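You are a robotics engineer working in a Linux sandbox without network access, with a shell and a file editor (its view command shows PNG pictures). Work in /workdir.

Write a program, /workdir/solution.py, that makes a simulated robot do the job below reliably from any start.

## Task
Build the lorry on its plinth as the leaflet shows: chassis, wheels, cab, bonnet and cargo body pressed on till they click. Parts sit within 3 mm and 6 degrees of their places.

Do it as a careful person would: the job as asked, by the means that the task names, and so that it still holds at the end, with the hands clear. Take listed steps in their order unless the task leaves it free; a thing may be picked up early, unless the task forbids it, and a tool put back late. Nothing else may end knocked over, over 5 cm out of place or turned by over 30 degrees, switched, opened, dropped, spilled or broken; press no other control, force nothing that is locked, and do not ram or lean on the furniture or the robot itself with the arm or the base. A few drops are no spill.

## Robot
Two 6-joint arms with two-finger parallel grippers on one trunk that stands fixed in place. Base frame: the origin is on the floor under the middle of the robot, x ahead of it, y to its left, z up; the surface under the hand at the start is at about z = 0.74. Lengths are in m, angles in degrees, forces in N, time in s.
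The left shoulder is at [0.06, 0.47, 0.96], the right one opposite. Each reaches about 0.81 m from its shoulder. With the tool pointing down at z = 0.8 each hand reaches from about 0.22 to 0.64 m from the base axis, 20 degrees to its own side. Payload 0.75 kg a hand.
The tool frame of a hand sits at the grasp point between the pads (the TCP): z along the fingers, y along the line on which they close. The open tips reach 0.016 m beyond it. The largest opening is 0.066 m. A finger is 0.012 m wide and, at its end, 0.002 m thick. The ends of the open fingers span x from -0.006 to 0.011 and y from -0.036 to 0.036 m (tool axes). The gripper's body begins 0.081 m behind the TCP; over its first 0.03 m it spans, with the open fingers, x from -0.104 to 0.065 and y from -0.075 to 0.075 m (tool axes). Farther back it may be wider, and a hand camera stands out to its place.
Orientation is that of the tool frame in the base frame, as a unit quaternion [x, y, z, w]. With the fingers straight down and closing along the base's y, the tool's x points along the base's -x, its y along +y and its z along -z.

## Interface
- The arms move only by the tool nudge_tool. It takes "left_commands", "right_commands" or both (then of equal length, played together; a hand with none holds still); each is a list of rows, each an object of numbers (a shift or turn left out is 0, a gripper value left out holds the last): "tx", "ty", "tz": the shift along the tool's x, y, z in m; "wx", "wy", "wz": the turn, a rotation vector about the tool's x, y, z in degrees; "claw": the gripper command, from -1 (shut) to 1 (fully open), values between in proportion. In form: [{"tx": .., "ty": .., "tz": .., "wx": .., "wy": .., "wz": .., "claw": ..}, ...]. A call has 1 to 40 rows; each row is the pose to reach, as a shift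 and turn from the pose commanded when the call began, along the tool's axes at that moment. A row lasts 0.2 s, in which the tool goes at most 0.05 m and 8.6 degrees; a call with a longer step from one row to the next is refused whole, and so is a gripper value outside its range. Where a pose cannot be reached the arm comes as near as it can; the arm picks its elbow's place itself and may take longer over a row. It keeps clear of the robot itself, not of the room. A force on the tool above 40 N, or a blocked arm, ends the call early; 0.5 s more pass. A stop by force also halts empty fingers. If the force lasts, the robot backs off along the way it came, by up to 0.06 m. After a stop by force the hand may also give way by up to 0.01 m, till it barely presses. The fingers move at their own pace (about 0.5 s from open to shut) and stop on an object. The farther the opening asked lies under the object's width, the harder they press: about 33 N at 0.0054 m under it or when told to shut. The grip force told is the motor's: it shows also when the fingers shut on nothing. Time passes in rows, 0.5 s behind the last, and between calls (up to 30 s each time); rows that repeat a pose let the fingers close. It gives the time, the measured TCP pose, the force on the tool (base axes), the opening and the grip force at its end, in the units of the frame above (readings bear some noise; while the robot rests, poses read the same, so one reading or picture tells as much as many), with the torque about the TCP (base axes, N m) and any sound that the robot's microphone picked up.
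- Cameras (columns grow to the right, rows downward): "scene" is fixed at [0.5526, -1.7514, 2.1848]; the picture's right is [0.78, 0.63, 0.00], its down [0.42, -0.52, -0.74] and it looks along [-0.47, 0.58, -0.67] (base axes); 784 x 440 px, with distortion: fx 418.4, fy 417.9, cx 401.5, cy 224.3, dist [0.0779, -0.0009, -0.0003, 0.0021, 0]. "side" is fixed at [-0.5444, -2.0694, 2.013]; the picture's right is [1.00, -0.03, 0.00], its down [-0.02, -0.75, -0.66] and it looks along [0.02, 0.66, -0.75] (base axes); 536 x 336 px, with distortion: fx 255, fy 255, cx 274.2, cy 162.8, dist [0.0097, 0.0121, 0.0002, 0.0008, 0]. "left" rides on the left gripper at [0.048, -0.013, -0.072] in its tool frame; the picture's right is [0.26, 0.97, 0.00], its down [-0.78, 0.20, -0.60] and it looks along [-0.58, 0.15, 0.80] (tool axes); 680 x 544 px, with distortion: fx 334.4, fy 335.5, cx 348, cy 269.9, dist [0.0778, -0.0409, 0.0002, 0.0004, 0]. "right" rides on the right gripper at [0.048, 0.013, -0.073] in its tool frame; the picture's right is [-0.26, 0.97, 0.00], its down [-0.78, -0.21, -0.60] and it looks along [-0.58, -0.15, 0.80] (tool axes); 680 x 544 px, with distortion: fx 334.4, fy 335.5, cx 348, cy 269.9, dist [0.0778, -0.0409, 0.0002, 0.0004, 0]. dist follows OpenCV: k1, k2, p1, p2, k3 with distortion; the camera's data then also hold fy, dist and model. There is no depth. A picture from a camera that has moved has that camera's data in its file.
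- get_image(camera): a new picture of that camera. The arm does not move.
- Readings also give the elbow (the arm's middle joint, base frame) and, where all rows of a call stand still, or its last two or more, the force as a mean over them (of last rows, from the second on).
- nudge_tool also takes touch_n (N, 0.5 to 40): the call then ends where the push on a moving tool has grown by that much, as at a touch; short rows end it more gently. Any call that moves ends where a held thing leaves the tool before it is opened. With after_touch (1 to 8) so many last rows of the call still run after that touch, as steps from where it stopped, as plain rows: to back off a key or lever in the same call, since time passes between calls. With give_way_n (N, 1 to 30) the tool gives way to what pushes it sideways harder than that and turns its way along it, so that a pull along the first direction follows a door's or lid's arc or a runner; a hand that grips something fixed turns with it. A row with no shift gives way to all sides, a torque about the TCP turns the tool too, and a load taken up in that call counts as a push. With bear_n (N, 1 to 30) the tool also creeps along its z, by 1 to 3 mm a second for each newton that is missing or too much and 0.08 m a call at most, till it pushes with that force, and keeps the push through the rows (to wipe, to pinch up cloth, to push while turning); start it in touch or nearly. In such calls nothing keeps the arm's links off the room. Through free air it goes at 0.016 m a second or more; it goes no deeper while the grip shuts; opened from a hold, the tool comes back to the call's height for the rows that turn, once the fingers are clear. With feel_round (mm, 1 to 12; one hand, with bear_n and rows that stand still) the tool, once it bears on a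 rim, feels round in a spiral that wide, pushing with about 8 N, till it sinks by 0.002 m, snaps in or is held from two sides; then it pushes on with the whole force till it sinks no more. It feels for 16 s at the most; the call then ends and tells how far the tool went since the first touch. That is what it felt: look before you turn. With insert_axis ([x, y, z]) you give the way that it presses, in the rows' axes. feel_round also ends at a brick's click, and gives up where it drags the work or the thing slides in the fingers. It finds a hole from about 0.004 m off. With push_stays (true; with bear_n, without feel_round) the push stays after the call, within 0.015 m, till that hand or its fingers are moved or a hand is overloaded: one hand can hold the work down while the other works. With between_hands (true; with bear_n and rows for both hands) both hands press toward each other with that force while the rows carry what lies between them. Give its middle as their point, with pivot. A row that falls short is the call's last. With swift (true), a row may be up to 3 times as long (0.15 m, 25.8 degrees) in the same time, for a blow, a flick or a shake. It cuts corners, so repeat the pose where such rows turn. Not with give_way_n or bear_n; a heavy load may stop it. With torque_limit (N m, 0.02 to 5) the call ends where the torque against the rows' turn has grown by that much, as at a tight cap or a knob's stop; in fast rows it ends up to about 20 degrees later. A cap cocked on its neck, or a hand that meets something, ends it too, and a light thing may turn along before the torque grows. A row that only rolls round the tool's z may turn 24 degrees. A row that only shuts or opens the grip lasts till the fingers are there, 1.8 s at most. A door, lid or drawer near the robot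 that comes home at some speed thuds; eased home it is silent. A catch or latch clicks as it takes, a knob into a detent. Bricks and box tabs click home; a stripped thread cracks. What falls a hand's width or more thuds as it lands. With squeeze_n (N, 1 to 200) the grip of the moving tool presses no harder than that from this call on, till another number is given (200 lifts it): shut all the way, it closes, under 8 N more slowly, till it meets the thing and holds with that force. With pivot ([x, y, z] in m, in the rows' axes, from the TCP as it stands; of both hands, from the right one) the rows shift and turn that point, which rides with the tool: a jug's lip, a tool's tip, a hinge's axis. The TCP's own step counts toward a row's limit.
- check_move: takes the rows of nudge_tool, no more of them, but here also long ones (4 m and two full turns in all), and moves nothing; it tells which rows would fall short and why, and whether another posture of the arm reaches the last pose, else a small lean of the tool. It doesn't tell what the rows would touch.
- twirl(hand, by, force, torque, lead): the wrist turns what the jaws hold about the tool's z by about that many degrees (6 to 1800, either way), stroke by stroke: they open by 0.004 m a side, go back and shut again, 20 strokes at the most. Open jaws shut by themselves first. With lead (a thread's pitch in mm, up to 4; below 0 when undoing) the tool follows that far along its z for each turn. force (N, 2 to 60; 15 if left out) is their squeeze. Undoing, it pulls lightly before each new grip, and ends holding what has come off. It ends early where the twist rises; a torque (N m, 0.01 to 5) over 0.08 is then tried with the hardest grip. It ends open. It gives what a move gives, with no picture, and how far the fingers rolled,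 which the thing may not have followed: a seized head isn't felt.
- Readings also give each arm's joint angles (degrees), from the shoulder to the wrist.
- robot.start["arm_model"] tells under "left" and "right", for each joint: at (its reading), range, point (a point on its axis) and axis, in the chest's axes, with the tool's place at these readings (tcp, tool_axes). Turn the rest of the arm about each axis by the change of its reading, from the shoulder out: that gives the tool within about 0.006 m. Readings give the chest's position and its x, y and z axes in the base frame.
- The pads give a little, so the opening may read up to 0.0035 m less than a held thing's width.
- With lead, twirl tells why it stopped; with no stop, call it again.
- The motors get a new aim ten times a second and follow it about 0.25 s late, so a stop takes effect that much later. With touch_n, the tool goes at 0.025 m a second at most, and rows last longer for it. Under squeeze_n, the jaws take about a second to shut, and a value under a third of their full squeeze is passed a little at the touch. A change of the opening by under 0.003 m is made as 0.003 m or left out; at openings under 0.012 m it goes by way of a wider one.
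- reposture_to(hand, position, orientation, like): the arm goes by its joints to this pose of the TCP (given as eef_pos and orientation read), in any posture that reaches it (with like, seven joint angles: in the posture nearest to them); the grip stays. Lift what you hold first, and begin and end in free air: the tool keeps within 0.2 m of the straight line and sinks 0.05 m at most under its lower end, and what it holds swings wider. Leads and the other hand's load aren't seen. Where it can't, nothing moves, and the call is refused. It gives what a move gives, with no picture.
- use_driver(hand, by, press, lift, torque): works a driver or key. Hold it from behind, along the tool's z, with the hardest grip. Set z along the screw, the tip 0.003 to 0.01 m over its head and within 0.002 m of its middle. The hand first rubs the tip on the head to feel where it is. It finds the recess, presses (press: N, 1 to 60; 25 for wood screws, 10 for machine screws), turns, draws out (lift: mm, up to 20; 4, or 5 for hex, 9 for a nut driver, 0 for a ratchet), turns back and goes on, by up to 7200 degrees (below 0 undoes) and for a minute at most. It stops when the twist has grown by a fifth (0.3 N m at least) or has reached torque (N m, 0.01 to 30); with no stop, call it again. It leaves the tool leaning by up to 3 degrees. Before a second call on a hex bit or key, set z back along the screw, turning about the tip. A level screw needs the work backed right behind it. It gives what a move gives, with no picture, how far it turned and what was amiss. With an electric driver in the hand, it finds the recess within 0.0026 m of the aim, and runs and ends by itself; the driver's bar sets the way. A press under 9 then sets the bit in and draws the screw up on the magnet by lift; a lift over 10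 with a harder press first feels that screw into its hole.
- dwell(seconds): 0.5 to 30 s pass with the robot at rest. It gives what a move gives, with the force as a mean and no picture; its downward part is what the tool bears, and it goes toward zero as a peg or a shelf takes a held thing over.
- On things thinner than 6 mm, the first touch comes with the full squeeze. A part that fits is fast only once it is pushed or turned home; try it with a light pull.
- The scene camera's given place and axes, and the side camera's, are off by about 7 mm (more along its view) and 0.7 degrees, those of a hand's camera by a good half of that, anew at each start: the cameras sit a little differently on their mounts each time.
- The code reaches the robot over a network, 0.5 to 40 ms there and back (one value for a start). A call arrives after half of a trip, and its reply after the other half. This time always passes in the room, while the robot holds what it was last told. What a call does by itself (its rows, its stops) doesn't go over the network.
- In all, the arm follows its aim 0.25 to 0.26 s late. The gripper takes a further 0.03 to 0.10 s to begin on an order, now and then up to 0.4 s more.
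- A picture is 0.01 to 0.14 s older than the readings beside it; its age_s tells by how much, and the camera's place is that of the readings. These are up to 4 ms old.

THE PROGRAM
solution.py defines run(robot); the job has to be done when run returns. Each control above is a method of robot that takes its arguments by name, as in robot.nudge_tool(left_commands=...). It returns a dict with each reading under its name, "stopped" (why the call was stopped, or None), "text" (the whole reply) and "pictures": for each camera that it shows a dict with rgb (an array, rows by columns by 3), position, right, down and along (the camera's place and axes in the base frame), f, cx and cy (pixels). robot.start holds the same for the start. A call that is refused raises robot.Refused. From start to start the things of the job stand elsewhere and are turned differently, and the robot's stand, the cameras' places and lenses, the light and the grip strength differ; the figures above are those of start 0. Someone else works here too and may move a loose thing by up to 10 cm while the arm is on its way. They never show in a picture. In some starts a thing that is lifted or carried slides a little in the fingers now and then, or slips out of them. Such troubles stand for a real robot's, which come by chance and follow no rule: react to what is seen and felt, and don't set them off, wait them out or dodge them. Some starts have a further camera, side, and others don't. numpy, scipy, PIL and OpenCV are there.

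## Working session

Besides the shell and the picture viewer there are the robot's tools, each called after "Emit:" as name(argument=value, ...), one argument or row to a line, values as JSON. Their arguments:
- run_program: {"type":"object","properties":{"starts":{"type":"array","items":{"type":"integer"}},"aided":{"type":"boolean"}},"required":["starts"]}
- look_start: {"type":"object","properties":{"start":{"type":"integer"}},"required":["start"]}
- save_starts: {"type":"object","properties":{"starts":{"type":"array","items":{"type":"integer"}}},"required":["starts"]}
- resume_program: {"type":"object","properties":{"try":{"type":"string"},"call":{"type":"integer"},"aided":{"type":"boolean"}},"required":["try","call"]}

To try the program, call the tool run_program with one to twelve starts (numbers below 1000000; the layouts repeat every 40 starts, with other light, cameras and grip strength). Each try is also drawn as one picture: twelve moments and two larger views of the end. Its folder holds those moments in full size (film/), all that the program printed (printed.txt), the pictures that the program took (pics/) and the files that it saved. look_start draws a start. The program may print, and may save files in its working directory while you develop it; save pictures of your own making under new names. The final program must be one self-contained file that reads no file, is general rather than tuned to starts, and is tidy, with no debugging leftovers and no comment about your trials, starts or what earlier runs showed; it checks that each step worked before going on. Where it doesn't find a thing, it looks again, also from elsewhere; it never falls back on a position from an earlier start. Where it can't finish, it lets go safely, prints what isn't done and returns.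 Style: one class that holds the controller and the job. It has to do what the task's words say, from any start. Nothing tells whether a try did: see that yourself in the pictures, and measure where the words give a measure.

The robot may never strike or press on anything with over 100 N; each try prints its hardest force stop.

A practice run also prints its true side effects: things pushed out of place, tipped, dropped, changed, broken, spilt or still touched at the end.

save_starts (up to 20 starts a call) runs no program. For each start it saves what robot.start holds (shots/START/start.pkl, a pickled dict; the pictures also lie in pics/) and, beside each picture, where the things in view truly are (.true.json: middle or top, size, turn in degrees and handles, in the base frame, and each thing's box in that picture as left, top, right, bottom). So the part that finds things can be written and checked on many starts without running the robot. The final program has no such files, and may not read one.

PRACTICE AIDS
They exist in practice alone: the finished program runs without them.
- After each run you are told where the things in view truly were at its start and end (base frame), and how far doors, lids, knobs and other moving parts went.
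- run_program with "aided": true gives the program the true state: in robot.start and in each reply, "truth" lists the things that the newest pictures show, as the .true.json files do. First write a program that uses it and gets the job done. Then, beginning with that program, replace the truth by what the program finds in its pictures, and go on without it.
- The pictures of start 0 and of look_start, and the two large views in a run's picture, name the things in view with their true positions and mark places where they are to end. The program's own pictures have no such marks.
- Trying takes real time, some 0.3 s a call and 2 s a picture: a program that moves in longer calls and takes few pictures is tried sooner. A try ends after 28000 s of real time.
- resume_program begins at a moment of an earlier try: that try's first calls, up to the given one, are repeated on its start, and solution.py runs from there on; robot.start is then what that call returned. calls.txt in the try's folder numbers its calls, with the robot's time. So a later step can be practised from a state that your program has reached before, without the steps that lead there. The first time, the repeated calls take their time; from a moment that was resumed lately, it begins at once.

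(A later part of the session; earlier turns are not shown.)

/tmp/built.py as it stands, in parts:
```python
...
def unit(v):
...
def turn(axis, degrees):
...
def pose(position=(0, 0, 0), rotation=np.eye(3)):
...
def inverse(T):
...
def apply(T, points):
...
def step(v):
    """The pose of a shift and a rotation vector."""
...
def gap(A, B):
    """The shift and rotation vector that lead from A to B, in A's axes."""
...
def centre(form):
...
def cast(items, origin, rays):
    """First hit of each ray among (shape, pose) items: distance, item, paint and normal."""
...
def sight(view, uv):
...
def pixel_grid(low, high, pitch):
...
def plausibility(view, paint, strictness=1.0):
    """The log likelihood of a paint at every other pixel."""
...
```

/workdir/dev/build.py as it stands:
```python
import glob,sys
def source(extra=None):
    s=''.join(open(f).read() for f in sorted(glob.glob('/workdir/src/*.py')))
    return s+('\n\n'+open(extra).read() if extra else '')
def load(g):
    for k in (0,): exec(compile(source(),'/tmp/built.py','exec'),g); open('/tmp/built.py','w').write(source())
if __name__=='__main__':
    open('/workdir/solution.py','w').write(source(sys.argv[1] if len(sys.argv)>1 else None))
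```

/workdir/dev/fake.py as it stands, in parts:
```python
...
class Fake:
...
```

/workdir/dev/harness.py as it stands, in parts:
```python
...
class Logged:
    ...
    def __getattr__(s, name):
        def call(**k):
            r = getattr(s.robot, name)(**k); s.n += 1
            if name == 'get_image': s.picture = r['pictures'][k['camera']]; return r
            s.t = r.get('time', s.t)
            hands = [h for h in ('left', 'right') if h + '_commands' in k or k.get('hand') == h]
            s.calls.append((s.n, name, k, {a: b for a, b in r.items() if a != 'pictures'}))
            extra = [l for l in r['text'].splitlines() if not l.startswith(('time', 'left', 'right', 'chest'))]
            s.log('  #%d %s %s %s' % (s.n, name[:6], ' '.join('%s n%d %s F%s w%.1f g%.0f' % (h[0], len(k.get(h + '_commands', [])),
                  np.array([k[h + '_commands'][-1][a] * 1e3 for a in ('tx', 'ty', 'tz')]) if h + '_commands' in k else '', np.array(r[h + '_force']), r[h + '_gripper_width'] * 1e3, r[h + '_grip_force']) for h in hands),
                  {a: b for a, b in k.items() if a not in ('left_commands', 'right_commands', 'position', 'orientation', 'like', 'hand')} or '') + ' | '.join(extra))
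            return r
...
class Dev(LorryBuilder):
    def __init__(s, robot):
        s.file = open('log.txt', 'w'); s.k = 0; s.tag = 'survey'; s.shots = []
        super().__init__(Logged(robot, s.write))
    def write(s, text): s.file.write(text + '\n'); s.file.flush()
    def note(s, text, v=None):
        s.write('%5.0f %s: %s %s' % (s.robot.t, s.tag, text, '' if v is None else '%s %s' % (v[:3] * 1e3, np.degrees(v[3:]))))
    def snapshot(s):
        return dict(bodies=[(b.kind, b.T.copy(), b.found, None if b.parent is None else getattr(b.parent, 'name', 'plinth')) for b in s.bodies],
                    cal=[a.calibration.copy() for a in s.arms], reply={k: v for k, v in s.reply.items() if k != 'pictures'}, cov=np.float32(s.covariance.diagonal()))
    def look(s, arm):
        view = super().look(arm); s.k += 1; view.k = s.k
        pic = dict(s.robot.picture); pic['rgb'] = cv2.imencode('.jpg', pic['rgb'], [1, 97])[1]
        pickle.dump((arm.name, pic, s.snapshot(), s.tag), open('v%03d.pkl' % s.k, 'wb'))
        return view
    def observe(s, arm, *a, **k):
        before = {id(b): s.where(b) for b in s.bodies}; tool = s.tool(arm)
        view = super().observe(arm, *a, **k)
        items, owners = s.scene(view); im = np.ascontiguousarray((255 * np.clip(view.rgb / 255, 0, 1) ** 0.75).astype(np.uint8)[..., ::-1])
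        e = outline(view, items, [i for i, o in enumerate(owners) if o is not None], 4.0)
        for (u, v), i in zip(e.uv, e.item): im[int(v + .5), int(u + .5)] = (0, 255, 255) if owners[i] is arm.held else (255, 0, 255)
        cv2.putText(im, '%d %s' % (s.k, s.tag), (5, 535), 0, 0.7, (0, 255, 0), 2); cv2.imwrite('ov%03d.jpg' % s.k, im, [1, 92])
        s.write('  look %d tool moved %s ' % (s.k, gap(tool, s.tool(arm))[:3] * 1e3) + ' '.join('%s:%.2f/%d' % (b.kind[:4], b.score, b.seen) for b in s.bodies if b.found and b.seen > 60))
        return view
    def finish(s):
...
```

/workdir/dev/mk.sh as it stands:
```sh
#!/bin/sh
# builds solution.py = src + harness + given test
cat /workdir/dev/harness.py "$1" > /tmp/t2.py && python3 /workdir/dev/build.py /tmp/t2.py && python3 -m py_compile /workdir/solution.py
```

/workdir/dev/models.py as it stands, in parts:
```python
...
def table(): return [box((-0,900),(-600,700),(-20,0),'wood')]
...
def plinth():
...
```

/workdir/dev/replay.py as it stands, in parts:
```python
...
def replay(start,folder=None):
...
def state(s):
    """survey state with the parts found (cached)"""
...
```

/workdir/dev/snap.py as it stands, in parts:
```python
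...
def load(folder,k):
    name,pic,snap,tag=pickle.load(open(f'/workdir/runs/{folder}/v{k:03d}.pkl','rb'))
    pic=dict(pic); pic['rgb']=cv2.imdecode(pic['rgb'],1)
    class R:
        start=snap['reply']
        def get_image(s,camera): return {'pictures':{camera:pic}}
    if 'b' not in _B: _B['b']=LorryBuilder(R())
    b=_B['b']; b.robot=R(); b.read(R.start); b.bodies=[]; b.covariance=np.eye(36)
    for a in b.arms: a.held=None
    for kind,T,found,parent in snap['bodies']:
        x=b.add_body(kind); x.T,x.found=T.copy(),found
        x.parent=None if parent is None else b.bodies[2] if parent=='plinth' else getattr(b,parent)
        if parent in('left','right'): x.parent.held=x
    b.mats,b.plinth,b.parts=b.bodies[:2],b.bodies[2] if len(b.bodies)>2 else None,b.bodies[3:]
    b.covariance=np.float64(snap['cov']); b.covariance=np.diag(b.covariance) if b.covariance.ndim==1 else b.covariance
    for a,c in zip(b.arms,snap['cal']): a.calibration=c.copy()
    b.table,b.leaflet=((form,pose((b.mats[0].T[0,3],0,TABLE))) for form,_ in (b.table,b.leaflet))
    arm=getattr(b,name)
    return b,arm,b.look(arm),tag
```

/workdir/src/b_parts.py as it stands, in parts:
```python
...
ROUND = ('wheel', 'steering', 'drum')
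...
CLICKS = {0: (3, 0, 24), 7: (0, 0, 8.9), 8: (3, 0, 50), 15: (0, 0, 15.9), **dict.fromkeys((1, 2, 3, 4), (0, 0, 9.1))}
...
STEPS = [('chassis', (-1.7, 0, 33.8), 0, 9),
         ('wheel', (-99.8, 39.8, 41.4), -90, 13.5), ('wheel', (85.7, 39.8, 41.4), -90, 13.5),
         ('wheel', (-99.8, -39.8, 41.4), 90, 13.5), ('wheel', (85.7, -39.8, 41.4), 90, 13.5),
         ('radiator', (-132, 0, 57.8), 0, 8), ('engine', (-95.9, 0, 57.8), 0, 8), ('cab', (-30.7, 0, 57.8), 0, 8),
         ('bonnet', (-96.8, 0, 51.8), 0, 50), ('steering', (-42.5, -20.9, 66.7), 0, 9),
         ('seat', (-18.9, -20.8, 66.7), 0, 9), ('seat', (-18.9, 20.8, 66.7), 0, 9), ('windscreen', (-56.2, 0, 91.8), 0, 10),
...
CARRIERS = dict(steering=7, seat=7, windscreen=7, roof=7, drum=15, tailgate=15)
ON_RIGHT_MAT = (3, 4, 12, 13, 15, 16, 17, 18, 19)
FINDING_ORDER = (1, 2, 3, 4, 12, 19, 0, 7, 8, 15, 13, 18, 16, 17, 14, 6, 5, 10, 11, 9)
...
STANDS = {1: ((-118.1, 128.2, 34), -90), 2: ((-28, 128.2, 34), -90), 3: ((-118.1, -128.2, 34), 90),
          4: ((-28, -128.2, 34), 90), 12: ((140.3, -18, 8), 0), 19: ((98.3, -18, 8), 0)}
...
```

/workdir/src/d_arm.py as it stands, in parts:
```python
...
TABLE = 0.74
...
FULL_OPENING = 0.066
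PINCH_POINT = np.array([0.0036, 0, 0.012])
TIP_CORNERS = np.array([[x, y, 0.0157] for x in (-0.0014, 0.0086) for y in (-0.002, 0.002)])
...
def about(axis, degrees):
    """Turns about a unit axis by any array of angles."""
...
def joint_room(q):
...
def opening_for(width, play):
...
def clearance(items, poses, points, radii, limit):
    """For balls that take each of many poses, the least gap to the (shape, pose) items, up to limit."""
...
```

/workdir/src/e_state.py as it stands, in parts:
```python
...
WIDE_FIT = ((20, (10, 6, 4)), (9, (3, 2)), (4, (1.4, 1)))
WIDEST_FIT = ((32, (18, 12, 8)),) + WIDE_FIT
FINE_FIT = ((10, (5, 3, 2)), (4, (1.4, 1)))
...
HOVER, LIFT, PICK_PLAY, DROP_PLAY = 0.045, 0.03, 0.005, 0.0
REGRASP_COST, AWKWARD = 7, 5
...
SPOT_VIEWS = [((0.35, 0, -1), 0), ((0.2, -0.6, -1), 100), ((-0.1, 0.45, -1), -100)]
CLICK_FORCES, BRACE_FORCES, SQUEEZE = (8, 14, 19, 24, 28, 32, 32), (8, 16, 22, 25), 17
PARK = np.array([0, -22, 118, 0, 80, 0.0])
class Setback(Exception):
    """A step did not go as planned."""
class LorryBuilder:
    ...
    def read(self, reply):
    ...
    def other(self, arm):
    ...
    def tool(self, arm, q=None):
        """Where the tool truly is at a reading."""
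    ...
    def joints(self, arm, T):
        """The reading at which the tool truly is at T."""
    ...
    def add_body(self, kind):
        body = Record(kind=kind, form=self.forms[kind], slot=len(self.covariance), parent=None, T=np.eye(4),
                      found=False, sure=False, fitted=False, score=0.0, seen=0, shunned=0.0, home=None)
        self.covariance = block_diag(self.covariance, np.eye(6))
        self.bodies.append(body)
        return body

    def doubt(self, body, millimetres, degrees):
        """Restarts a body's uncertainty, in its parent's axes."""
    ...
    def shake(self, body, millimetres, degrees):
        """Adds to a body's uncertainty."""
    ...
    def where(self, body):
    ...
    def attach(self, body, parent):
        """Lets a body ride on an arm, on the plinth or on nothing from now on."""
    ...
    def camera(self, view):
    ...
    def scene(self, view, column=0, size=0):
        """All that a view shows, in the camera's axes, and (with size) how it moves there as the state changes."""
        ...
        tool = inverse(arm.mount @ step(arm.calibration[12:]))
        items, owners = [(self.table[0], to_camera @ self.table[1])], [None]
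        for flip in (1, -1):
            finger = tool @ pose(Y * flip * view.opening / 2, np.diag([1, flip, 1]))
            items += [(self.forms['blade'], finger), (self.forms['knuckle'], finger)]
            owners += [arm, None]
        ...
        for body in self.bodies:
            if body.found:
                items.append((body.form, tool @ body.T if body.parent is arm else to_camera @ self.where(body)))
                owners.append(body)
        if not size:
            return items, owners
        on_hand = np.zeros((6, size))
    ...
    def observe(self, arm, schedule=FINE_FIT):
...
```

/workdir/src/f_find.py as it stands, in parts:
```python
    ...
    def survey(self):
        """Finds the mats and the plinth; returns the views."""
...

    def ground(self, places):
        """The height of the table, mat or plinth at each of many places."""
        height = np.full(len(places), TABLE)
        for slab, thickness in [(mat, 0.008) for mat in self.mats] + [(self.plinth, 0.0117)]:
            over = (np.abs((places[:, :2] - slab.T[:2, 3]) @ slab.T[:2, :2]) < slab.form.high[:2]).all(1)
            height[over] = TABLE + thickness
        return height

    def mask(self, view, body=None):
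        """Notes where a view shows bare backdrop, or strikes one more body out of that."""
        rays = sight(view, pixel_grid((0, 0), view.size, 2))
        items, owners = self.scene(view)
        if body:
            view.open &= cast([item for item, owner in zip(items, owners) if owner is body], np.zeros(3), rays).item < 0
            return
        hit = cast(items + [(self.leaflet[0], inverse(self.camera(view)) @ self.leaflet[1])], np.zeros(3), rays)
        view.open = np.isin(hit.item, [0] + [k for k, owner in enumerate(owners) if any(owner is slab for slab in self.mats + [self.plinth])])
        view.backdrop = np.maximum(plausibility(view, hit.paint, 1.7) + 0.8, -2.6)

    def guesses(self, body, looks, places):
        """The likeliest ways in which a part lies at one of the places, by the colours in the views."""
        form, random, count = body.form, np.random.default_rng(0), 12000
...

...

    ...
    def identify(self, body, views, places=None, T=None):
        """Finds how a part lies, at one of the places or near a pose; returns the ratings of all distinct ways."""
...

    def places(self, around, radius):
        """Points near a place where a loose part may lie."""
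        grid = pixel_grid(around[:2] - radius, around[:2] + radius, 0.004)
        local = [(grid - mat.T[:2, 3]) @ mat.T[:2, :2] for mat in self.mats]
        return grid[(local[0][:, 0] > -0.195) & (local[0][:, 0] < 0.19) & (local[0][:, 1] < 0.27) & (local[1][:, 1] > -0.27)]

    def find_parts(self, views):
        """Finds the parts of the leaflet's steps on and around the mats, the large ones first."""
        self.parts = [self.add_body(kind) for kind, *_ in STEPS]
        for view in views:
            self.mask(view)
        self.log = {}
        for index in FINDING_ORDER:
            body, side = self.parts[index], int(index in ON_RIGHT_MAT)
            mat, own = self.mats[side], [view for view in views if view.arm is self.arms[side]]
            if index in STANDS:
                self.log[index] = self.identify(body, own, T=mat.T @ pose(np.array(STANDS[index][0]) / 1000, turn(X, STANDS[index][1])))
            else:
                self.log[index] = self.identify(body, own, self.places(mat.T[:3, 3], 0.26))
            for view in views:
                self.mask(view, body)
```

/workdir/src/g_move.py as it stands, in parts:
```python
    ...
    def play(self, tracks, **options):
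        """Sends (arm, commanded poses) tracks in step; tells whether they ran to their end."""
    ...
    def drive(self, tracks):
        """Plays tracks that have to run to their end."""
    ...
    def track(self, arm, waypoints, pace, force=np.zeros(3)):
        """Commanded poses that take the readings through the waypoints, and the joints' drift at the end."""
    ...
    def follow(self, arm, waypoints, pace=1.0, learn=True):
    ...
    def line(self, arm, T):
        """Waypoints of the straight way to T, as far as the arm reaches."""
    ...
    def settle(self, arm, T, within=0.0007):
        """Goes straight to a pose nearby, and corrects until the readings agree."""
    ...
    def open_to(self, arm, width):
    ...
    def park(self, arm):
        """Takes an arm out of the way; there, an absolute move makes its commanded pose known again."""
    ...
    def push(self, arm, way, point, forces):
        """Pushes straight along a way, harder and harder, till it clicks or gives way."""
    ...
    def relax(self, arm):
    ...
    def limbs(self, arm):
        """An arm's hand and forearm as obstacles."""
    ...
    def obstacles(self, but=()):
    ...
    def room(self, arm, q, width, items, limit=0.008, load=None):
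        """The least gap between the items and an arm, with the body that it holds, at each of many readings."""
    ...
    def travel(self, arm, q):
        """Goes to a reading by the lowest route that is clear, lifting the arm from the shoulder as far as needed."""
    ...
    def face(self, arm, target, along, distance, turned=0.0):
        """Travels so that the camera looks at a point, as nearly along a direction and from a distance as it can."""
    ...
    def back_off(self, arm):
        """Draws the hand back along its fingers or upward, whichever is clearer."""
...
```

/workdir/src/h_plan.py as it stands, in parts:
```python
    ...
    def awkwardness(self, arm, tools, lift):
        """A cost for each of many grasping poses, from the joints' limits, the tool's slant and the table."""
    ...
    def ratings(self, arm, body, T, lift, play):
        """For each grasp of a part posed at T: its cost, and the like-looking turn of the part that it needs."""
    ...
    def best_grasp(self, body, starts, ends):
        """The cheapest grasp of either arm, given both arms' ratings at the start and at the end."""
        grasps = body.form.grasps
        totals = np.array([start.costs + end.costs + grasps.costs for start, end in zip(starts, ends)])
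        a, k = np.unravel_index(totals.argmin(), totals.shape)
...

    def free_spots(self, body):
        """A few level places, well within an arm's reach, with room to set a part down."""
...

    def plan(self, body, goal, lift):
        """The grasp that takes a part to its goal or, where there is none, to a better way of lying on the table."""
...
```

```bash
cd /workdir && python3 - <<'E'
p='/workdir/src/h_plan.py'; s=open(p).read()
s=s.replace("start.costs + end.costs + grasps.costs for start","start.costs + end.costs + grasps.costs + body.shunned for start")
s=s[:s.index('    def plan(self')]
s=s.replace('''    def free_spots(self, body):''','''    def both_ratings(self, body, T, lift, play):
        return [self.ratings(arm, body, T, lift, play) for arm in self.arms]

    def free_spots(self, body):''')
s+='''    def stops(self, body):
        """Poses in which a part can be set down on the table."""
        form, poses = body.form, []
        for R, height in form.rests:
            turns = about(Z, np.arange(0, 360, 360 if body.kind in ROUND and abs(R[2, 2]) > 0.9 else 15)) @ R
            poses += [T for spot in self.free_spots(body) for T in pose(spot + Z * height, turns) @ pose(-centre(form))]
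        if not poses:
            raise Setback('no room on the table')
        return np.array(poses)

    def plan(self, body, starts, ends):
        """The grasp that takes a part to its goal or, where there is none, to a better way of lying on the table."""
        grasps, best = body.form.grasps, self.best_grasp(body, starts, ends)
        if best.cost < REGRASP_COST:
            return best
        stops, tools = self.stops(body), grasps.twins[::1 + 2 * (body.kind in ROUND)] @ grasps.tools[:, None]
        at = [np.array([self.awkwardness(arm, stop @ tools, Z * LIFT).min(1) for stop in stops]) + grasps.costs
              for arm in self.arms]
        first, second = (np.min([(a + rating.costs).min(1) for a, rating in zip(at, both)], 0) for both in (starts, ends))
        detour = 40 - 10 * stops[:, 2, 2]
        totals = first + np.minimum(second, detour)
        for k in np.argsort(totals)[:10]:
            if totals[k] + REGRASP_COST / 2 >= best.cost:
                break
            drops, picks = (self.both_ratings(body, stops[k], Z * LIFT, play) for play in (DROP_PLAY, PICK_PLAY))
            option = self.best_grasp(body, starts, drops)
            option.cost += min(self.best_grasp(body, picks, ends).cost, detour[k]) + REGRASP_COST / 2
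            if option.cost < best.cost:
                best, best.stop = option, stops[k]
        return best

    def fingertip_pose(self, arm, point, normal, carried=(), shift=np.eye(4)):
        """The cost and the pose of the best way to put the shut fingertips to a surface that then moves by a shift."""
        corners = TIP_CORNERS @ np.swapaxes(self.pokes, 1, 2)
        weights = np.exp(((corners @ normal).min(1, keepdims=True) - corners @ normal) / 0.0005)
        tools = pose(point - np.einsum('nk,nki->ni', weights, corners) / weights.sum(1)[:, None], self.pokes)
        costs = np.maximum(*[self.awkwardness(arm, T @ tools, Z * LIFT) for T in (np.eye(4), shift)])
        costs += 1.5 * (1 + tools[:, :3, 2] @ normal)
        order = np.argsort(costs)[:min(np.isfinite(costs).sum(), 300)]
        if not len(order):
            return np.inf, None
        tools, costs = tools[order], costs[order]
        checks = [(pose(normal * 0.004), self.obstacles(), 0.004), (np.eye(4), self.limbs(self.other(arm)), 0.04),
                  (pose(normal * 0.006 + Z * 0.015), self.obstacles(), 0.006),
                  (pose(normal * 0.006 + Z * LIFT), self.obstacles(), 0.006)]
        if carried:
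            checks += [(step(gap(np.eye(4), shift) * share), self.obstacles(carried), 0.003) for share in (0.3, 0.6, 1)]
        for T, items, limit in checks:
            gaps = self.room(arm, self.joints(arm, T @ tools), 0.0, items, limit)
            costs += np.where(gaps > 0.3 * limit, 3 * (1 - gaps / limit) ** 2, np.inf)
        return costs.min(), tools[costs.argmin()]
'''
open(p,'w').write(s)

p='/workdir/src/f_find.py'; s=open(p).read()
a=s.index('    def ground(self'); b=s.index('    def guesses(self')
s=s[:a]+'''    def ground(self, places):
        """The height of the table, mat or plinth at each of many places."""
        height = np.full(len(places), TABLE)
        for slab in self.mats + [self.plinth]:
            over = (np.abs((places[:, :2] - slab.T[:2, 3]) @ slab.T[:2, :2]) < slab.form.high[:2]).all(1)
            height[over] = TABLE + slab.form.highs[0, 2]
        return height

    def mask(self, view, body=None):
        """Notes where a view shows bare backdrop, or strikes one more body out of that."""
        rays = sight(view, pixel_grid((0, 0), view.size, 2))
        items, owners = self.scene(view)
        if body:
            view.open &= cast([item for item, owner in zip(items, owners) if owner is body], np.zeros(3), rays).item < 0
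            return
        hit = cast(items + [(self.leaflet[0], inverse(self.camera(view)) @ self.leaflet[1])], np.zeros(3), rays)
        slabs = [k for k, owner in enumerate(owners) if any(owner is slab for slab in self.mats + [self.plinth])]
        view.open = np.isin(hit.item, [0] + slabs)
        view.backdrop = np.maximum(plausibility(view, hit.paint, 1.7) + 0.8, -2.6)

'''+s[b:]
a=s.index('    def places(self')
s=s[:a]+'''    def places(self, around, radius):
        """Points on the table near a place."""
        grid = pixel_grid(around[:2] - radius, around[:2] + radius, 0.004)
        return grid[np.abs(grid[:, 0] - self.table[1][0, 3]) < 0.195]

    def judge(self, body, fits, margin):
        """Keeps a part as found if its best fit is good, and as sure if no other comes near."""
        body.found = fits[0].score > 0.35 and fits[0].colours > 0
        body.sure = body.found and (len(fits) == 1 or fits[1].rating < margin * fits[0].rating)

    def find_parts(self, views):
        """Finds the parts of the leaflet's steps on and around the mats, the large ones first."""
        self.parts = [self.add_body(kind) for kind, *_ in STEPS]
        for view in views:
            self.mask(view)
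        for index in FINDING_ORDER:
            body, side = self.parts[index], int(index in ON_RIGHT_MAT)
            mat, own = self.mats[side], [view for view in views if view.arm is self.arms[side]]
            if index in STANDS:
                place, angle = STANDS[index]
                fits = self.identify(body, own, T=mat.T @ pose(np.array(place) / 1000, turn(X, angle)))
            else:
                fits = self.identify(body, own, self.places(mat.T[:3, 3], 0.26))
            self.judge(body, fits, 0.88)
            for view in views:
                self.mask(view, body)

    def look_round(self, spot, distance):
        """Views of a spot from three sides, taken with the nearer free hand."""
        arm = self.left if spot[1] > 0 else self.right
        arm, views = self.other(arm) if arm.held else arm, []
        if not self.other(arm).held:
            self.park(self.other(arm))
        self.open_to(arm, FULL_OPENING)
        for along, turned in SPOT_VIEWS:
            self.face(arm, spot, np.array(along) * [1, arm.side, 1], distance, turned)
            views.append(self.observe(arm, WIDE_FIT))
            self.mask(views[-1])
        return views

    def locate(self, body):
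        """Looks for a part where it was last, then all over the table, and makes sure of it from close by."""
        self.attach(body, None)
        last = np.r_[self.middle(body)[:2], TABLE + 0.02]
        for spot, radius in [(last, 0.14)] + [(slab.T[:3, 3], 0.28) for slab in self.mats + [self.plinth]]:
            if not body.found:
                views = self.look_round(spot, 0.2 + 0.7 * radius)
                self.judge(body, self.identify(body, views, self.places(spot, radius)), 0)
            if body.found:
                spot = self.middle(body)
                body.hidden = True
                views = self.look_round(spot, 0.13 + 0.6 * body.form.size)
                body.hidden = False
                self.judge(body, self.identify(body, views, self.places(spot, 0.02)), np.inf)
            if body.sure:
                return
        raise Setback('the ' + body.kind + ' is nowhere to be seen')
'''
open(p,'w').write(s)
p='/workdir/src/e_state.py'; s=open(p).read()
s=s.replace("found=False, sure=False,","found=False, hidden=False, sure=False,")
s=s.replace('''            if body.found:
                items.append((body.form, tool''','''            if body.found and not body.hidden:
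                items.append((body.form, tool''')
open(p,'w').write(s)
E
cat > src/i_job.py <<'E'

    # ------------------------------------------------------------ pressing and sliding

    def touch(self, arm, T, normal):
        """Brings the shut fingertips to just before a surface, where T would touch it."""
        self.open_to(arm, 0)
        self.travel(arm, self.joints(arm, pose(normal * 0.006 + Z * LIFT) @ T))
        before = self.where(self.plinth)
        self.observe(arm)
        T = self.where(self.plinth) @ inverse(before) @ T
        self.settle(arm, pose(normal * 0.005) @ T, 0.001)
        self.observe(arm)
        self.settle(arm, pose(normal * 0.001) @ T, 0.001)

    def withdraw(self, arm, normal):
        self.relax(arm)
        self.follow(arm, self.line(arm, pose(normal * 0.005) @ self.tool(arm)), 0.3, learn=False)
        self.follow(arm, self.line(arm, pose(Z * LIFT) @ self.tool(arm)), 0.4)

    def poke(self, arms, points, normal, forces):
        """Presses with the fingertips on the handiest of some (point, cost) pairs; returns the arm, still pressing."""
        options = [(cost + extra, T, arm) for arm in arms for point, extra in points
                   for cost, T in [self.fingertip_pose(arm, point, normal)]]
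        cost, T, arm = min(options, key=lambda option: option[0])
        if not np.isfinite(cost):
            raise Setback('no way to press')
        if len(arms) > 1:
            self.park(self.other(arm))
        self.park(arm) if arm.adrift else None
        self.touch(arm, T, normal)
        self.push(arm, -normal, TIP_CORNERS.mean(0), forces)
        return arm

    def brace(self, arm, index):
        """Holds the plinth down opposite a wheel, so that pressing the wheel on does not slide it."""
        wheel = STEPS[index][1][0] / 1000
        points = [(apply(self.plinth.T, (x, -0.058 * np.sign(STEPS[index][1][1]), 0.0117)), 12 * abs(x - wheel))
                  for x in (-0.055, -0.025, 0.005, 0.04)]
        self.poke([arm], points, Z, BRACE_FORCES)

    def riders(self, slab):
        """A slab with all that stands on it."""
        loose = [part for part in self.parts if part.found and part.parent is None]
        return [slab] + [part for part in self.parts if part.parent is slab] + [
            part for part in loose if (np.abs(apply(inverse(slab.T), self.middle(part))[:2]) < slab.form.high[:2]).all()]

    def slides_freely(self, slab, goal):
        rim = slab.form.points[(slab.form.solid == 0) & (slab.form.points[:, 2] < 0.001) & (slab.form.lottery < 0.2)]
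        way = np.array([slab.T @ step(gap(slab.T, goal) * share) for share in np.linspace(0, 1, 6)])
        gaps = clearance([self.platform] + self.items(self.riders(slab)), way, rim + Z * 0.005, 0.0, 0.008)
        return gaps.min() > gaps[0] - 0.003

    def shove(self, slab, goal):
        """Slides the plinth or a mat to a pose, held by its edges between the fingertips of both hands."""
        for arm in self.arms:
            self.park(arm)
        riders, start, half = self.riders(slab), slab.T, slab.form.highs[0]
        normals = [start[:3, 1] * arm.side for arm in self.arms]
        options = [[self.fingertip_pose(arm, apply(start, (x, half[1] * arm.side, half[2] * 0.58)), normal, riders,
                                        goal @ inverse(start)) for arm, normal in zip(self.arms, normals)] + [(x * x / half[1], None)]
                   for x in (0.03, 0, -0.03, -0.06, -0.1, -0.14)]
        holds = min(options, key=lambda option: sum(cost for cost, _ in option))
        if not np.isfinite(sum(cost for cost, _ in holds)):
            raise Setback('no way to take hold of the ' + slab.kind)
        holds = [inverse(start) @ T for _, T in holds[:2]]
        for arm, hold, normal in zip(self.arms, holds, normals):
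            self.touch(arm, slab.T @ hold, normal)
        start, motion = slab.T, gap(slab.T, goal)
        drag = unit(goal[:3, 3] - start[:3, 3]) * half[2] * 450
        way = start @ np.array([step(motion * share) for share in np.linspace(0, 1, int(np.linalg.norm(motion[:3]) / 0.005) + 4)])
        for poses, squeeze, pull in ((way[:1], 0.4, 0), (way[:1], 1, 0), (way[1:], 1, 1), (way[-1:], 0, 0)):
            self.drive([(arm, self.track(arm, self.joints(arm, poses @ hold), 9, drag * pull - normal * SQUEEZE * squeeze)[0])
                        for arm, hold, normal in zip(self.arms, holds, normals)])
        for body in riders:
            if body.parent is None:
                body.T = goal @ inverse(start) @ body.T
                self.doubt(body, (8, 8, 0.1 if body is slab else 1), (0.02, 0.02, 3))
        for arm, normal in zip(self.arms, normals):
            self.withdraw(arm, normal)
        for arm in self.arms:
            self.park(arm)
        self.find_slab(slab, riders)

    def find_slab(self, slab, riders=()):
        """Finds the plinth or a mat again after it has moved, and takes the loose things on it along."""
        arm = self.left if slab.T[1, 3] > 0 else self.right
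        arm = self.other(arm) if self.other(arm).held else arm
        start, loose = slab.T, [body for body in riders[1:] if body.parent is None]
        for body in loose:
            body.hidden = True
        for k, (along, turned) in enumerate(SPOT_VIEWS[:2]):
            self.face(arm, slab.T[:3, 3], np.array(along) * [1, arm.side, 1], 0.36, turned)
            if k == 0:
                self.doubt(slab, (15, 15, 0.1), (0.02, 0.02, 5))
            self.observe(arm, WIDEST_FIT if k == 0 else WIDE_FIT)
        for body in loose:
            body.T, body.hidden = slab.T @ inverse(start) @ body.T, False
            self.doubt(body, (2, 2, 1), (1, 1, 3))
        self.park(arm)

    # ------------------------------------------------------------ handling parts

    def goal(self, index):
        """A part's place on the plinth, reckoned from the part that carries it."""
        nominal = [pose(np.array(place) / 1000, turn(X, angle)) for _, place, angle, _ in STEPS]
        carrier = 15 if index > 15 else CARRIERS.get(STEPS[index][0], 0)
        return self.parts[carrier].T @ inverse(nominal[carrier]) @ nominal[index] if index else nominal[0]

    def misfit(self, index):
        """How far a part is from its place: sideways, in height and in degrees."""
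        body = self.parts[index]
        goal, middle = self.plinth.T @ self.goal(index), pose(centre(body.form))
        errors = np.array([gap(goal @ twin @ middle, self.where(body) @ middle) for twin in body.form.grasps.twins])
        errors[:, 5] *= body.kind not in ROUND
        error = errors[np.linalg.norm(errors[:, 3:], axis=1).argmin()]
        return np.linalg.norm(error[:2]), error[2], np.degrees(np.linalg.norm(error[3:]))

    def widest(self, arm, body, T, width, play):
        """The widest opening, up to some play, with which the fingers clear all but a part on their way to T."""
        q = self.joints(arm, T @ pose(np.outer([0, 0.012, 0.025, HOVER], -Z)))
        for share in (1, 0.7, 0.5, 0.35, 0.2):
            opening = opening_for(width, play * share)
            if self.room(arm, q, opening, self.obstacles([body] * (share < 0.6))).min() > 0.002 * share:
                break
        return opening

    def pick(self, body, grasp, lift):
        arm, body.T = grasp.arm, body.T @ grasp.start

        def target(back):
            return self.where(body) @ grasp.tool @ pose(-Z * back)

        self.open_to(arm, self.widest(arm, body, target(0), grasp.width, 0.012))
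        self.travel(arm, self.joints(arm, target(HOVER)))
        self.doubt(body, (3, 3, 1), (2, 2, 4))
        for back, schedule in ((0.02, WIDE_FIT), (0, FINE_FIT), (0, FINE_FIT)):
            expected = self.middle(body)
            self.observe(arm, schedule)
            if body.score < 0.3 or np.linalg.norm(self.middle(body) - expected) > 0.012:
                body.found = body.sure = False
                raise Setback('the ' + body.kind + ' is not where it was')
            self.settle(arm, target(back), 0.0015)
        self.open_to(arm, 0)
        if abs(arm.width - grasp.width + 0.0012) > min(0.004, 0.55 * grasp.width):
            body.sure = False
            self.open_to(arm, opening_for(grasp.width, 0.004))
            raise Setback('the fingers missed the ' + body.kind)
        self.attach(body, arm)
        arm.grip = grasp.width
        body.T = inverse(grasp.tool @ inverse(step(gap(inverse(body.T), grasp.tool) * [1, 0, 1, 0, 1, 0])))
        self.follow(arm, self.line(arm, pose(lift) @ self.tool(arm)), 0.4)

    def holding(self, arm):
        return arm.width > max(arm.grip - 0.006, 0.3 * arm.grip)

    def inspect(self, arm):
        """Looks how the part sits in the hand now."""
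        for schedule in (WIDE_FIT, WIDEST_FIT):
            self.doubt(arm.held, (3, 0.4, 3), (1.5, 6, 1.5))
            self.observe(arm, schedule)
            if arm.held.score > 0.4:
                break
        if not self.holding(arm):
            raise Setback('the ' + arm.held.kind + ' has slipped out')

    def let_go(self, arm, parent):
        body = arm.held
        opening = self.widest(arm, body, self.tool(arm), arm.grip, 0.006)
        self.attach(body, parent)
        self.open_to(arm, opening)
        self.follow(arm, self.line(arm, self.tool(arm) @ pose(-Z * HOVER)), 0.4)
        self.doubt(body, 1.5, 2)
        self.observe(arm)

    def lower(self, arm, goal, up, depth, slack):
        """Lowers the held part by a depth into the pose that goal() gives, feeling for the way where it catches."""
        body = arm.held

        def target(level):
            return pose(up * level) @ goal() @ inverse(body.T)

        def height():
            return (self.middle(body) - apply(goal(), centre(body.form))) @ up

        self.travel(arm, self.joints(arm, target(depth + 0.015)))
        for _ in range(3):
            self.inspect(arm)
            q = self.joints(arm, np.array([target(level) for level in (0, depth / 2, depth + 0.0025)]))
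            if joint_room(q).min() < -3 or self.room(arm, q, arm.width, self.obstacles([body])).min() < -0.001:
                raise Setback('the ' + body.kind + ' sits badly in the fingers')
            for _ in range(2):
                self.settle(arm, target(depth + 0.0025), 0.0005)
                self.observe(arm)
            self.note('before', gap(goal(), self.where(body)))
            level, feels = depth + 0.0025, 2 * (depth > 0)
            while level > slack:
                level = max(level - 0.0065, slack - 0.001)
                self.follow(arm, self.line(arm, target(level)), 0.12, learn=False)
                if height() > max(level, slack) + 0.0025:
                    self.note('caught', gap(goal(), self.where(body)))
                    if not feels:
                        break
                    axis = (-up @ self.tool(arm)[:3, :3]).round(4).tolist()
                    self.play([(arm, [arm.command] * 2)], bear_n=6, insert_axis=axis, feel_round=3)
                    self.note('felt', gap(goal(), self.where(body)))
                    level, feels = height(), feels - 1
            if depth and 0.0008 < height() - slack < 0.003:
                self.push(arm, -up, apply(body.T, centre(body.form)), (4, 7))
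                self.relax(arm)
            self.shake(body, (1, 0.2, 1), (1, 2, 1))
            self.observe(arm)
            self.note('down', gap(goal(), self.where(body)))
            if height() < slack + 0.002:
                return
            self.follow(arm, self.line(arm, pose(up * (depth + 0.008 - height())) @ self.tool(arm)), 0.2, learn=False)
        raise Setback('the ' + body.kind + ' does not go down')

    def set_down(self, arm, stop):
        body = arm.held
        self.lower(arm, lambda: stop, Z, 0.0, 0.0)
        self.let_go(arm, None)
        body.sure = body.score > 0.4

    def set_aside(self, arm):
        """Puts the held part on the table in whatever way its present grasp allows."""
        body = arm.held
        stops = (self.stops(body)[:, None] @ body.form.grasps.twins).reshape(-1, 4, 4)
        tools = stops @ inverse(body.T)
        costs = self.awkwardness(arm, tools, Z * LIFT) - stops[:, 2, 2]
        for k in np.argsort(costs)[:min(np.isfinite(costs).sum(), 60)]:
            q = self.joints(arm, tools[k] @ pose(np.outer([0, 0.02, HOVER], -Z)))
            if self.room(arm, q, opening_for(arm.grip, 0.002), self.obstacles([body])).min() > 0.001:
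                return self.set_down(arm, stops[k])
        raise Setback('no place to put the ' + body.kind)

    # ------------------------------------------------------------ the job

    def press_home(self, index, holder=None):
        """Presses a part on till it clicks: in the grip of the arm that holds it, or else with a fingertip."""
        body, up = self.parts[index], (self.plinth.T @ self.goal(index))[:3, 2]
        arms, helper = self.arms, None
        if body.kind == 'wheel':
            arms = [holder or (self.left if up[1] > 0 else self.right)]
            helper = self.other(arms[0])
            self.brace(helper, index)
        if holder:
            self.push(holder, -up, body.T[:3, 3], CLICK_FORCES[:-2])
            body.clicked = self.clicked
            self.relax(holder)
            self.shake(body, (2, 0.2, 2), (1, 2, 1))
            self.shake(self.plinth, (1, 1, 0), (0, 0, 0.5))
            self.observe(holder)
            self.let_go(holder, self.plinth)
        if not body.clicked:
            point = apply(self.where(body), np.array(CLICKS[index]) / 1000)
            arm = self.poke(arms, [(point, 0)], up, CLICK_FORCES)
            body.clicked = self.clicked
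            self.withdraw(arm, up)
            self.shake(body, 1, 1)
            self.shake(self.plinth, (1, 1, 0), (0, 0, 0.5))
            self.observe(arm)
        if helper:
            self.withdraw(helper, Z)
            self.park(helper)

    def insert(self, index, grasp):
        arm, body = grasp.arm, self.parts[index]
        up = (self.plinth.T @ self.goal(index))[:3, 2]
        slack = 0.0 if index not in CLICKS else 0.003 if body.kind == 'wheel' else 0.002
        self.lower(arm, lambda: self.plinth.T @ self.goal(index) @ grasp.end, up, STEPS[index][3] / 1000, slack)
        if index in CLICKS and np.linalg.norm(apply(inverse(body.T), PINCH_POINT)[:2]) < 0.012:
            self.press_home(index, arm)
        else:
            self.let_go(arm, self.plinth)

    def seated(self, index, slack=0.0):
        aside, height, angle = self.misfit(index)
        return self.parts[index].score > 0.3 and aside < 0.0022 and abs(height) < 0.002 + slack and angle < 4.5

    def confirm(self, index):
        """Checks a part that was let go at its place, from more sides if it looks wrong, and gets its click."""
        body = self.parts[index]
        slack = 0.003 * (index in CLICKS and not body.clicked)
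        if not self.seated(index, slack):
            self.doubt(body, 3, 5)
            self.look_round(self.middle(body), 0.2)
        if slack and self.seated(index, slack):
            self.press_home(index)
            slack = 0.0 if body.clicked else -0.001
        self.note(f'result {np.round(self.misfit(index), 4)} score {body.score:.2f} click {body.clicked}')
        if not self.seated(index, slack):
            body.found = body.sure = body.score > 0.35
            raise Setback('the ' + body.kind + ' is not seated')
        body.T, body.fitted = self.goal(index), True
        self.doubt(body, 0.4, (0.3, 0.3, 0.6))

    def end_ratings(self, index):
        goal = self.plinth.T @ self.goal(index)
        return self.both_ratings(self.parts[index], goal, goal[:3, 2] * (STEPS[index][3] / 1000 + 0.015), DROP_PLAY)

    def better_station(self, index, starts, ends):
        """Where to slide the plinth if a part's place is awkward to reach; None if it had best stay."""
        body, here = self.parts[index], self.plinth.T

        def cost(ratings):
            alone = min((rating.costs + body.form.grasps.costs).min() for rating in ratings)
            return alone if alone < AWKWARD else min(self.best_grasp(body, starts, ratings).cost - 2, alone + 2)

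        best = cost(ends) - 1, None
        if best[0] < AWKWARD - 1:
            return None
        x = max(self.table[1][0, 3] - (0.14 if self.parts[8].fitted else 0.08), 0.35)
        for aside, yaw in [(aside, yaw) for aside in (0, -0.02, 0.02) for yaw in (0, -8, 8)]:
            station = pose((x, (self.mats[0].T[1, 3] + self.mats[1].T[1, 3]) / 2 + aside, TABLE), turn(Z, yaw))
            if self.slides_freely(self.plinth, station):
                self.plinth.T = station
                option = cost(self.end_ratings(index)) + 20 * abs(aside) + 0.04 * abs(yaw), station
                self.plinth.T, best = here, option if option[0] < best[0] else best
        return best[1]

    def draw_mat(self, parts):
        """Draws the right mat nearer if one of these parts lies on it out of reach."""
        mat = self.mats[1]

        def reach(body, shift):
            grasps = body.form.grasps
            tools = pose(shift) @ body.T @ grasps.twins @ grasps.tools[:, None]
            return min((self.awkwardness(arm, tools, Z * LIFT).min(1) + grasps.costs).min() for arm in self.arms)

        parts = [body for body in self.riders(mat)[1:] if any(body is part for part in parts)]
        for shift in np.outer([0, 0.04, 0.06, 0.08], -X):
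            parts = [body for body in parts if reach(body, shift) > AWKWARD - 1]
            if not parts:
                break
        goal = pose(shift) @ mat.T
        if shift.any() and goal[0, 3] > mat.home[0, 3] - 0.1 and self.slides_freely(mat, goal):
            self.shove(mat, goal)

    def fit(self, index):
        """One go at a step: it ends with the part fitted, or lying better for the next go."""
        body = self.parts[index]
        if not body.sure:
            self.locate(body)
        lift = Z * LIFT
        if self.misfit(index)[0] < 0.008:
            lift = (self.plinth.T @ self.goal(index))[:3, 2] * (STEPS[index][3] / 1000 + 0.015)
        starts, ends = self.both_ratings(body, self.where(body), lift, PICK_PLAY), self.end_ratings(index)
        station = self.better_station(index, starts, ends)
        if station is not None:
            self.note('station', gap(self.plinth.T, station))
            return self.shove(self.plinth, station)
        grasp = self.plan(body, starts, ends)
        self.note(f'plan {grasp.arm.name} {grasp.cost:.1f} regrasp {grasp.stop is not None}', gap(np.eye(4), grasp.tool))
        if not np.isfinite(grasp.cost):
            body.sure = False
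            self.draw_mat([body])
            raise Setback('no way to grasp the ' + body.kind)
        for arm in self.arms:
            if arm is not grasp.arm or arm.adrift:
                self.park(arm)
        alike = np.linalg.norm(body.form.grasps.tools - grasp.tool, axis=(1, 2)) < 0.45
        body.shunned, body.clicked = body.shunned + 0.7 * alike, False
        self.pick(body, grasp, lift)
        if grasp.stop is not None:
            return self.set_down(grasp.arm, grasp.stop @ grasp.end)
        self.insert(index, grasp)
        self.confirm(index)

    def recover(self):
        """After a setback: frees the hands, puts down what they hold and takes them out of the way."""
        for arm in self.arms:
            if arm.held and not self.holding(arm):
                arm.held.found = arm.held.sure = False
                self.attach(arm.held, None)
            if np.abs(arm.q - PARK).max() > 4:
                self.relax(arm)
                self.back_off(arm)
        for arm in sorted(self.arms, key=lambda arm: bool(arm.held)):
            self.park(arm)
            if arm.held:
                self.set_aside(arm)
                self.park(arm)

    def persist(self, action, done, goes):
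        """Repeats an action, recovering from its setbacks, until it is done or the goes are used up."""
        trouble = None
        for _ in range(goes):
            if done():
                break
            try:
                if trouble:
                    self.recover()
                trouble = None
                action()
            except (Setback, ValueError, self.robot.Refused) as setback:
                trouble = setback
                self.setback(setback)
        return done()

    def at_home(self, slab):
        error = gap(slab.home, slab.T)
        return np.linalg.norm(error[:3]) < 0.025 and abs(error[5]) < np.radians(12)

    def build(self):
        self.find_parts(self.survey())
        slabs = [self.plinth, self.mats[1]]
        for slab in slabs:
            slab.home = slab.T
        self.draw_mat(self.parts)
        for index, body in enumerate(self.parts):
            self.tag = f'{index} {body.kind}'
            if not self.persist(lambda: self.fit(index), lambda: body.fitted, 6):
                print('Not done: step', index, body.kind)
                break
        self.tag = 'end'
        for slab in slabs:
            self.persist(lambda: self.shove(slab, slab.home), lambda: self.at_home(slab), 3)
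        for arm in self.arms:
            self.park(arm)
E
sed -i 's/found=False, hidden=False, sure=False, fitted=False,/found=False, hidden=False, sure=False, fitted=False, clicked=False,/' src/e_state.py
cat > dev/t_job.py <<'E'
def run(robot):
    b = Dev(robot)
    try:
        b.build()
    except Exception:
        b.write(traceback.format_exc()); print(traceback.format_exc()[-300:])
    b.finish()
E
python3 - <<'E'
p='/workdir/dev/harness.py'; s=open(p).read()
s=s.replace('''    def snapshot(s):''','''    def setback(s, e):
        s.note('SETBACK %r' % e); s.write(''.join(traceback.format_tb(e.__traceback__)[-4:]) if not isinstance(e, Setback) else '    at ' + '>'.join(f.name for f in traceback.extract_tb(e.__traceback__)))
    def judge(s, body, fits, margin):
        super().judge(body, fits, margin)
        s.note('judge %s found %s sure %s at %s up %s | ' % (body.kind, body.found, body.sure, s.middle(body) * 1e3, np.round(body.T[2, :3] * 10)) + ' '.join('%.0f(c%.0f s%.2f n%d)' % (f.rating, f.colours, f.score, f.seen) for f in fits))
    def shove(s, slab, goal):
        s.note('shove ' + slab.kind, gap(slab.T, goal)); super().shove(slab, goal); s.note('shoved', gap(goal, slab.T))
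    def snapshot(s):''')
s=s.replace("if name == 'get_image': s.picture = r['pictures'][k['camera']]; return r","""if name == 'get_image':
                s.picture = r['pictures'][k['camera']]
                if 'heard' in r['text']: s.log('  #%d image %s' % (s.n, r['text']))
                return r""")
s=s.replace("for b in s.bodies if b.found and b.seen > 60))","for b in s.bodies if b.found and b.seen > 40))")
s=s.replace("pickle.dump((arm.name, pic, s.snapshot(), s.tag), open('v%03d.pkl' % s.k, 'wb'))","pic['rgb'] = s.robot.n; pickle.dump((arm.name, pic, s.snapshot(), s.tag), s.store); s.store.flush()")
s=s.replace("pic = dict(s.robot.picture); pic['rgb'] = cv2.imencode('.jpg', pic['rgb'], [1, 97])[1]","pic = dict(s.robot.picture)")
s=s.replace("s.shots = []","s.store = open('views.pkl', 'wb')")
s=s.replace("[1, 92]","[1, 85]")
open(p,'w').write(s)
E
du -sh runs/012_start5 runs/012_start5/pics; ls runs/012_start5/pics | wc -l; grep -c look runs/012_start5/log.txt; ls runs/012_start5/pics | tail -4; tail -3 runs/012_start5/calls.txt; df -h /workdir | tail -1
```

```text
29M	runs/012_start5
74
21
187_left.json
187_left.png
203_right.json
203_right.png
172 314.0 s nudge_tool
173 316.7 s nudge_tool
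174 316.7 s get_image
/dev/vda        252G  2.5G   79G   4% /
```

```bash
cd /workdir
python3 - <<'E'
p='/workdir/dev/snap.py'; s=open(p).read()
s=s.replace("""    name,pic,snap,tag=pickle.load(open(f'/workdir/runs/{folder}/v{k:03d}.pkl','rb'))
    pic=dict(pic); pic['rgb']=cv2.imdecode(pic['rgb'],1)
""","""    f=open(f'/workdir/runs/{folder}/views.pkl','rb')
    for _ in range(k): name,pic,snap,tag=pickle.load(f)
    files=sorted((p for p in glob.glob(f'/workdir/runs/{folder}/pics/*.png') if '/000_' not in p),key=lambda p:int(os.path.basename(p).split('_')[0]))
    pic['rgb']=cv2.imread(files[k-1])[...,::-1].copy()
""")
s=s.replace("x.T,x.found=T.copy(),found","x.T,x.found=T.copy(),found; x.fitted=parent=='plinth'; x.sure=found")
open(p,'w').write(s)
E
cat > dev/dry.py <<'E'
"""dry run of the job code on the kinematic fake (no vision): python3 dev/dry.py start..."""
exec(open('/workdir/dev/replay.py').read()); exec(open('/workdir/dev/harness.py').read())
from fake import Fake
os.chdir('/tmp')
for s in map(int,sys.argv[1:]):
    a=state(s); f=Fake(globals(),s); f.Refused=KeyError; f.held={}; t0=time.time()
    b=Dev(f); b.write=b.robot.log=(lambda t:None if t.startswith('  #') or any(w in t for w in(': before',': down',': result','shoved')) else print(t[:150],flush=True))
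    for k in('bodies','mats','plinth','parts','covariance','table','leaflet'): setattr(b,k,getattr(a,k))
    for x,y in zip(b.arms,a.arms): x.calibration=y.calibration; b.park(x)
    for p in b.bodies: p.sure=True; p.score=0.6
    b.observe=lambda *a,**k:None; b.survey=lambda:None; b.find_parts=lambda v:None
    pick,let_go,push=b.pick,b.let_go,b.push
    def pk(body,g,l): f.held[g.arm.name]=g.width-.001; return pick(body,g,l)
    def lg(arm,*a): f.held[arm.name]=0; return let_go(arm,*a)
    def ps(*a): b.clicked=True
    def loc(body): body.sure=body.found=True
    b.pick,b.let_go,b.push,b.locate=pk,lg,ps,loc; b.seated=lambda *a:True
    b.build(); print('START',s,'cpu %.0f'%(time.time()-t0),'sim %.0f'%f.t,'calls',f.calls)
E
ls /tmp/found*.pkl | wc -l; sh dev/mk.sh dev/t_job.py && OMP_NUM_THREADS=1 timeout 550 python3 dev/dry.py 6 2>&1 | tail -50
```

```text
13
    6 survey: shove right mat [-40.   -0.4  -0. ] [0. 0. 0.]
   60 0 chassis: plan left 0.5 regrasp False [-2.   0.  30.4] [  0.  172.5   0. ]
   81 1 wheel: plan left 0.8 regrasp False [11.4 -0.   5.1] [-135.3   -0.   118.7]
  122 2 wheel: plan left 0.7 regrasp False [-11.4   0.    5.1] [ 0.  97.5  0. ]
  163 3 wheel: plan right 1.3 regrasp False [ 9.7 -0.   7.9] [-149.7   -0.   100. ]
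  206 4 wheel: plan right 1.8 regrasp False [-9.7  0.   7.9] [  0.  112.5   0. ]
  247 5 radiator: plan left 0.5 regrasp False [ 0.  -2.  42.4] [123.4 123.4  -8.1]
  276 6 engine: plan left 0.5 regrasp False [ 5.1  0.  26.4] [  -0.  -172.5   -0. ]
  299 7 cab: plan left 0.5 regrasp False [-0.   6.6 45.7] [ 119.3 -119.3   15.7]
  322 8 bonnet: plan left 0.3 regrasp False [ 7.6  0.  47. ] [  0. 180.   0.]
  352 9 steering: plan left 1.5 regrasp False [ 3.6  0.  47.5] [  0. 180.   0.]
  381 10 seat: plan left 4.8 regrasp False [-5.5 -0.  44.9] [166.3   0.   68.9]
  404 11 seat: plan left 4.5 regrasp False [-5.5 -0.  44.9] [166.3   0.   68.9]
  426 12 windscreen: plan right 1.1 regrasp False [ 0.  -9.1 37.6] [-110.4 -110.4  -29.6]
  456 13 roof: plan right 7.0 regrasp False [-0.  -2.9 18.7] [-110.4  110.4   29.6]
  481 14 tank: station [-116.7  -17.8   -0. ] [-0.  -0.   8.4]
  481 14 tank: shove plinth [-116.7  -17.8   -0. ] [-0.  -0.   8.4]
  546 14 tank: plan left 1.2 regrasp False [ 9.6  0.  31.7] [  -0. -165.   -0.]
  575 15 cargo: plan right 1.3 regrasp False [ -6.6 -48.2  39.7] [178.5   0.   23.5]
  613 16 drum: plan right 3.5 regrasp False [ 9.1  0.  38.6] [  -0. -150.   -0.]
  639 17 drum: plan right 3.7 regrasp False [11.   0.  35.9] [  -0. -135.   -0.]
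  668 18 wheel: plan right 8.7 regrasp True [-5.1 -0.  11.4] [179.6   0.   11.8]
  687 18 wheel: plan left 4.8 regrasp False [ 4.4 -0.  13.7] [-170.4   -0.    57.9]
  718 19 tailgate: plan right 4.4 regrasp False [ -0.  -25.9  30. ] [-100.8  100.8   41.8]
  749 end: shove plinth [118.    0.6   0. ] [ 0.   0.  -8.4]
  812 end: shove right mat [40.   0.4  0. ] [ 0. -0.  0.]
START 6 cpu 90 sim 874 calls 419
```

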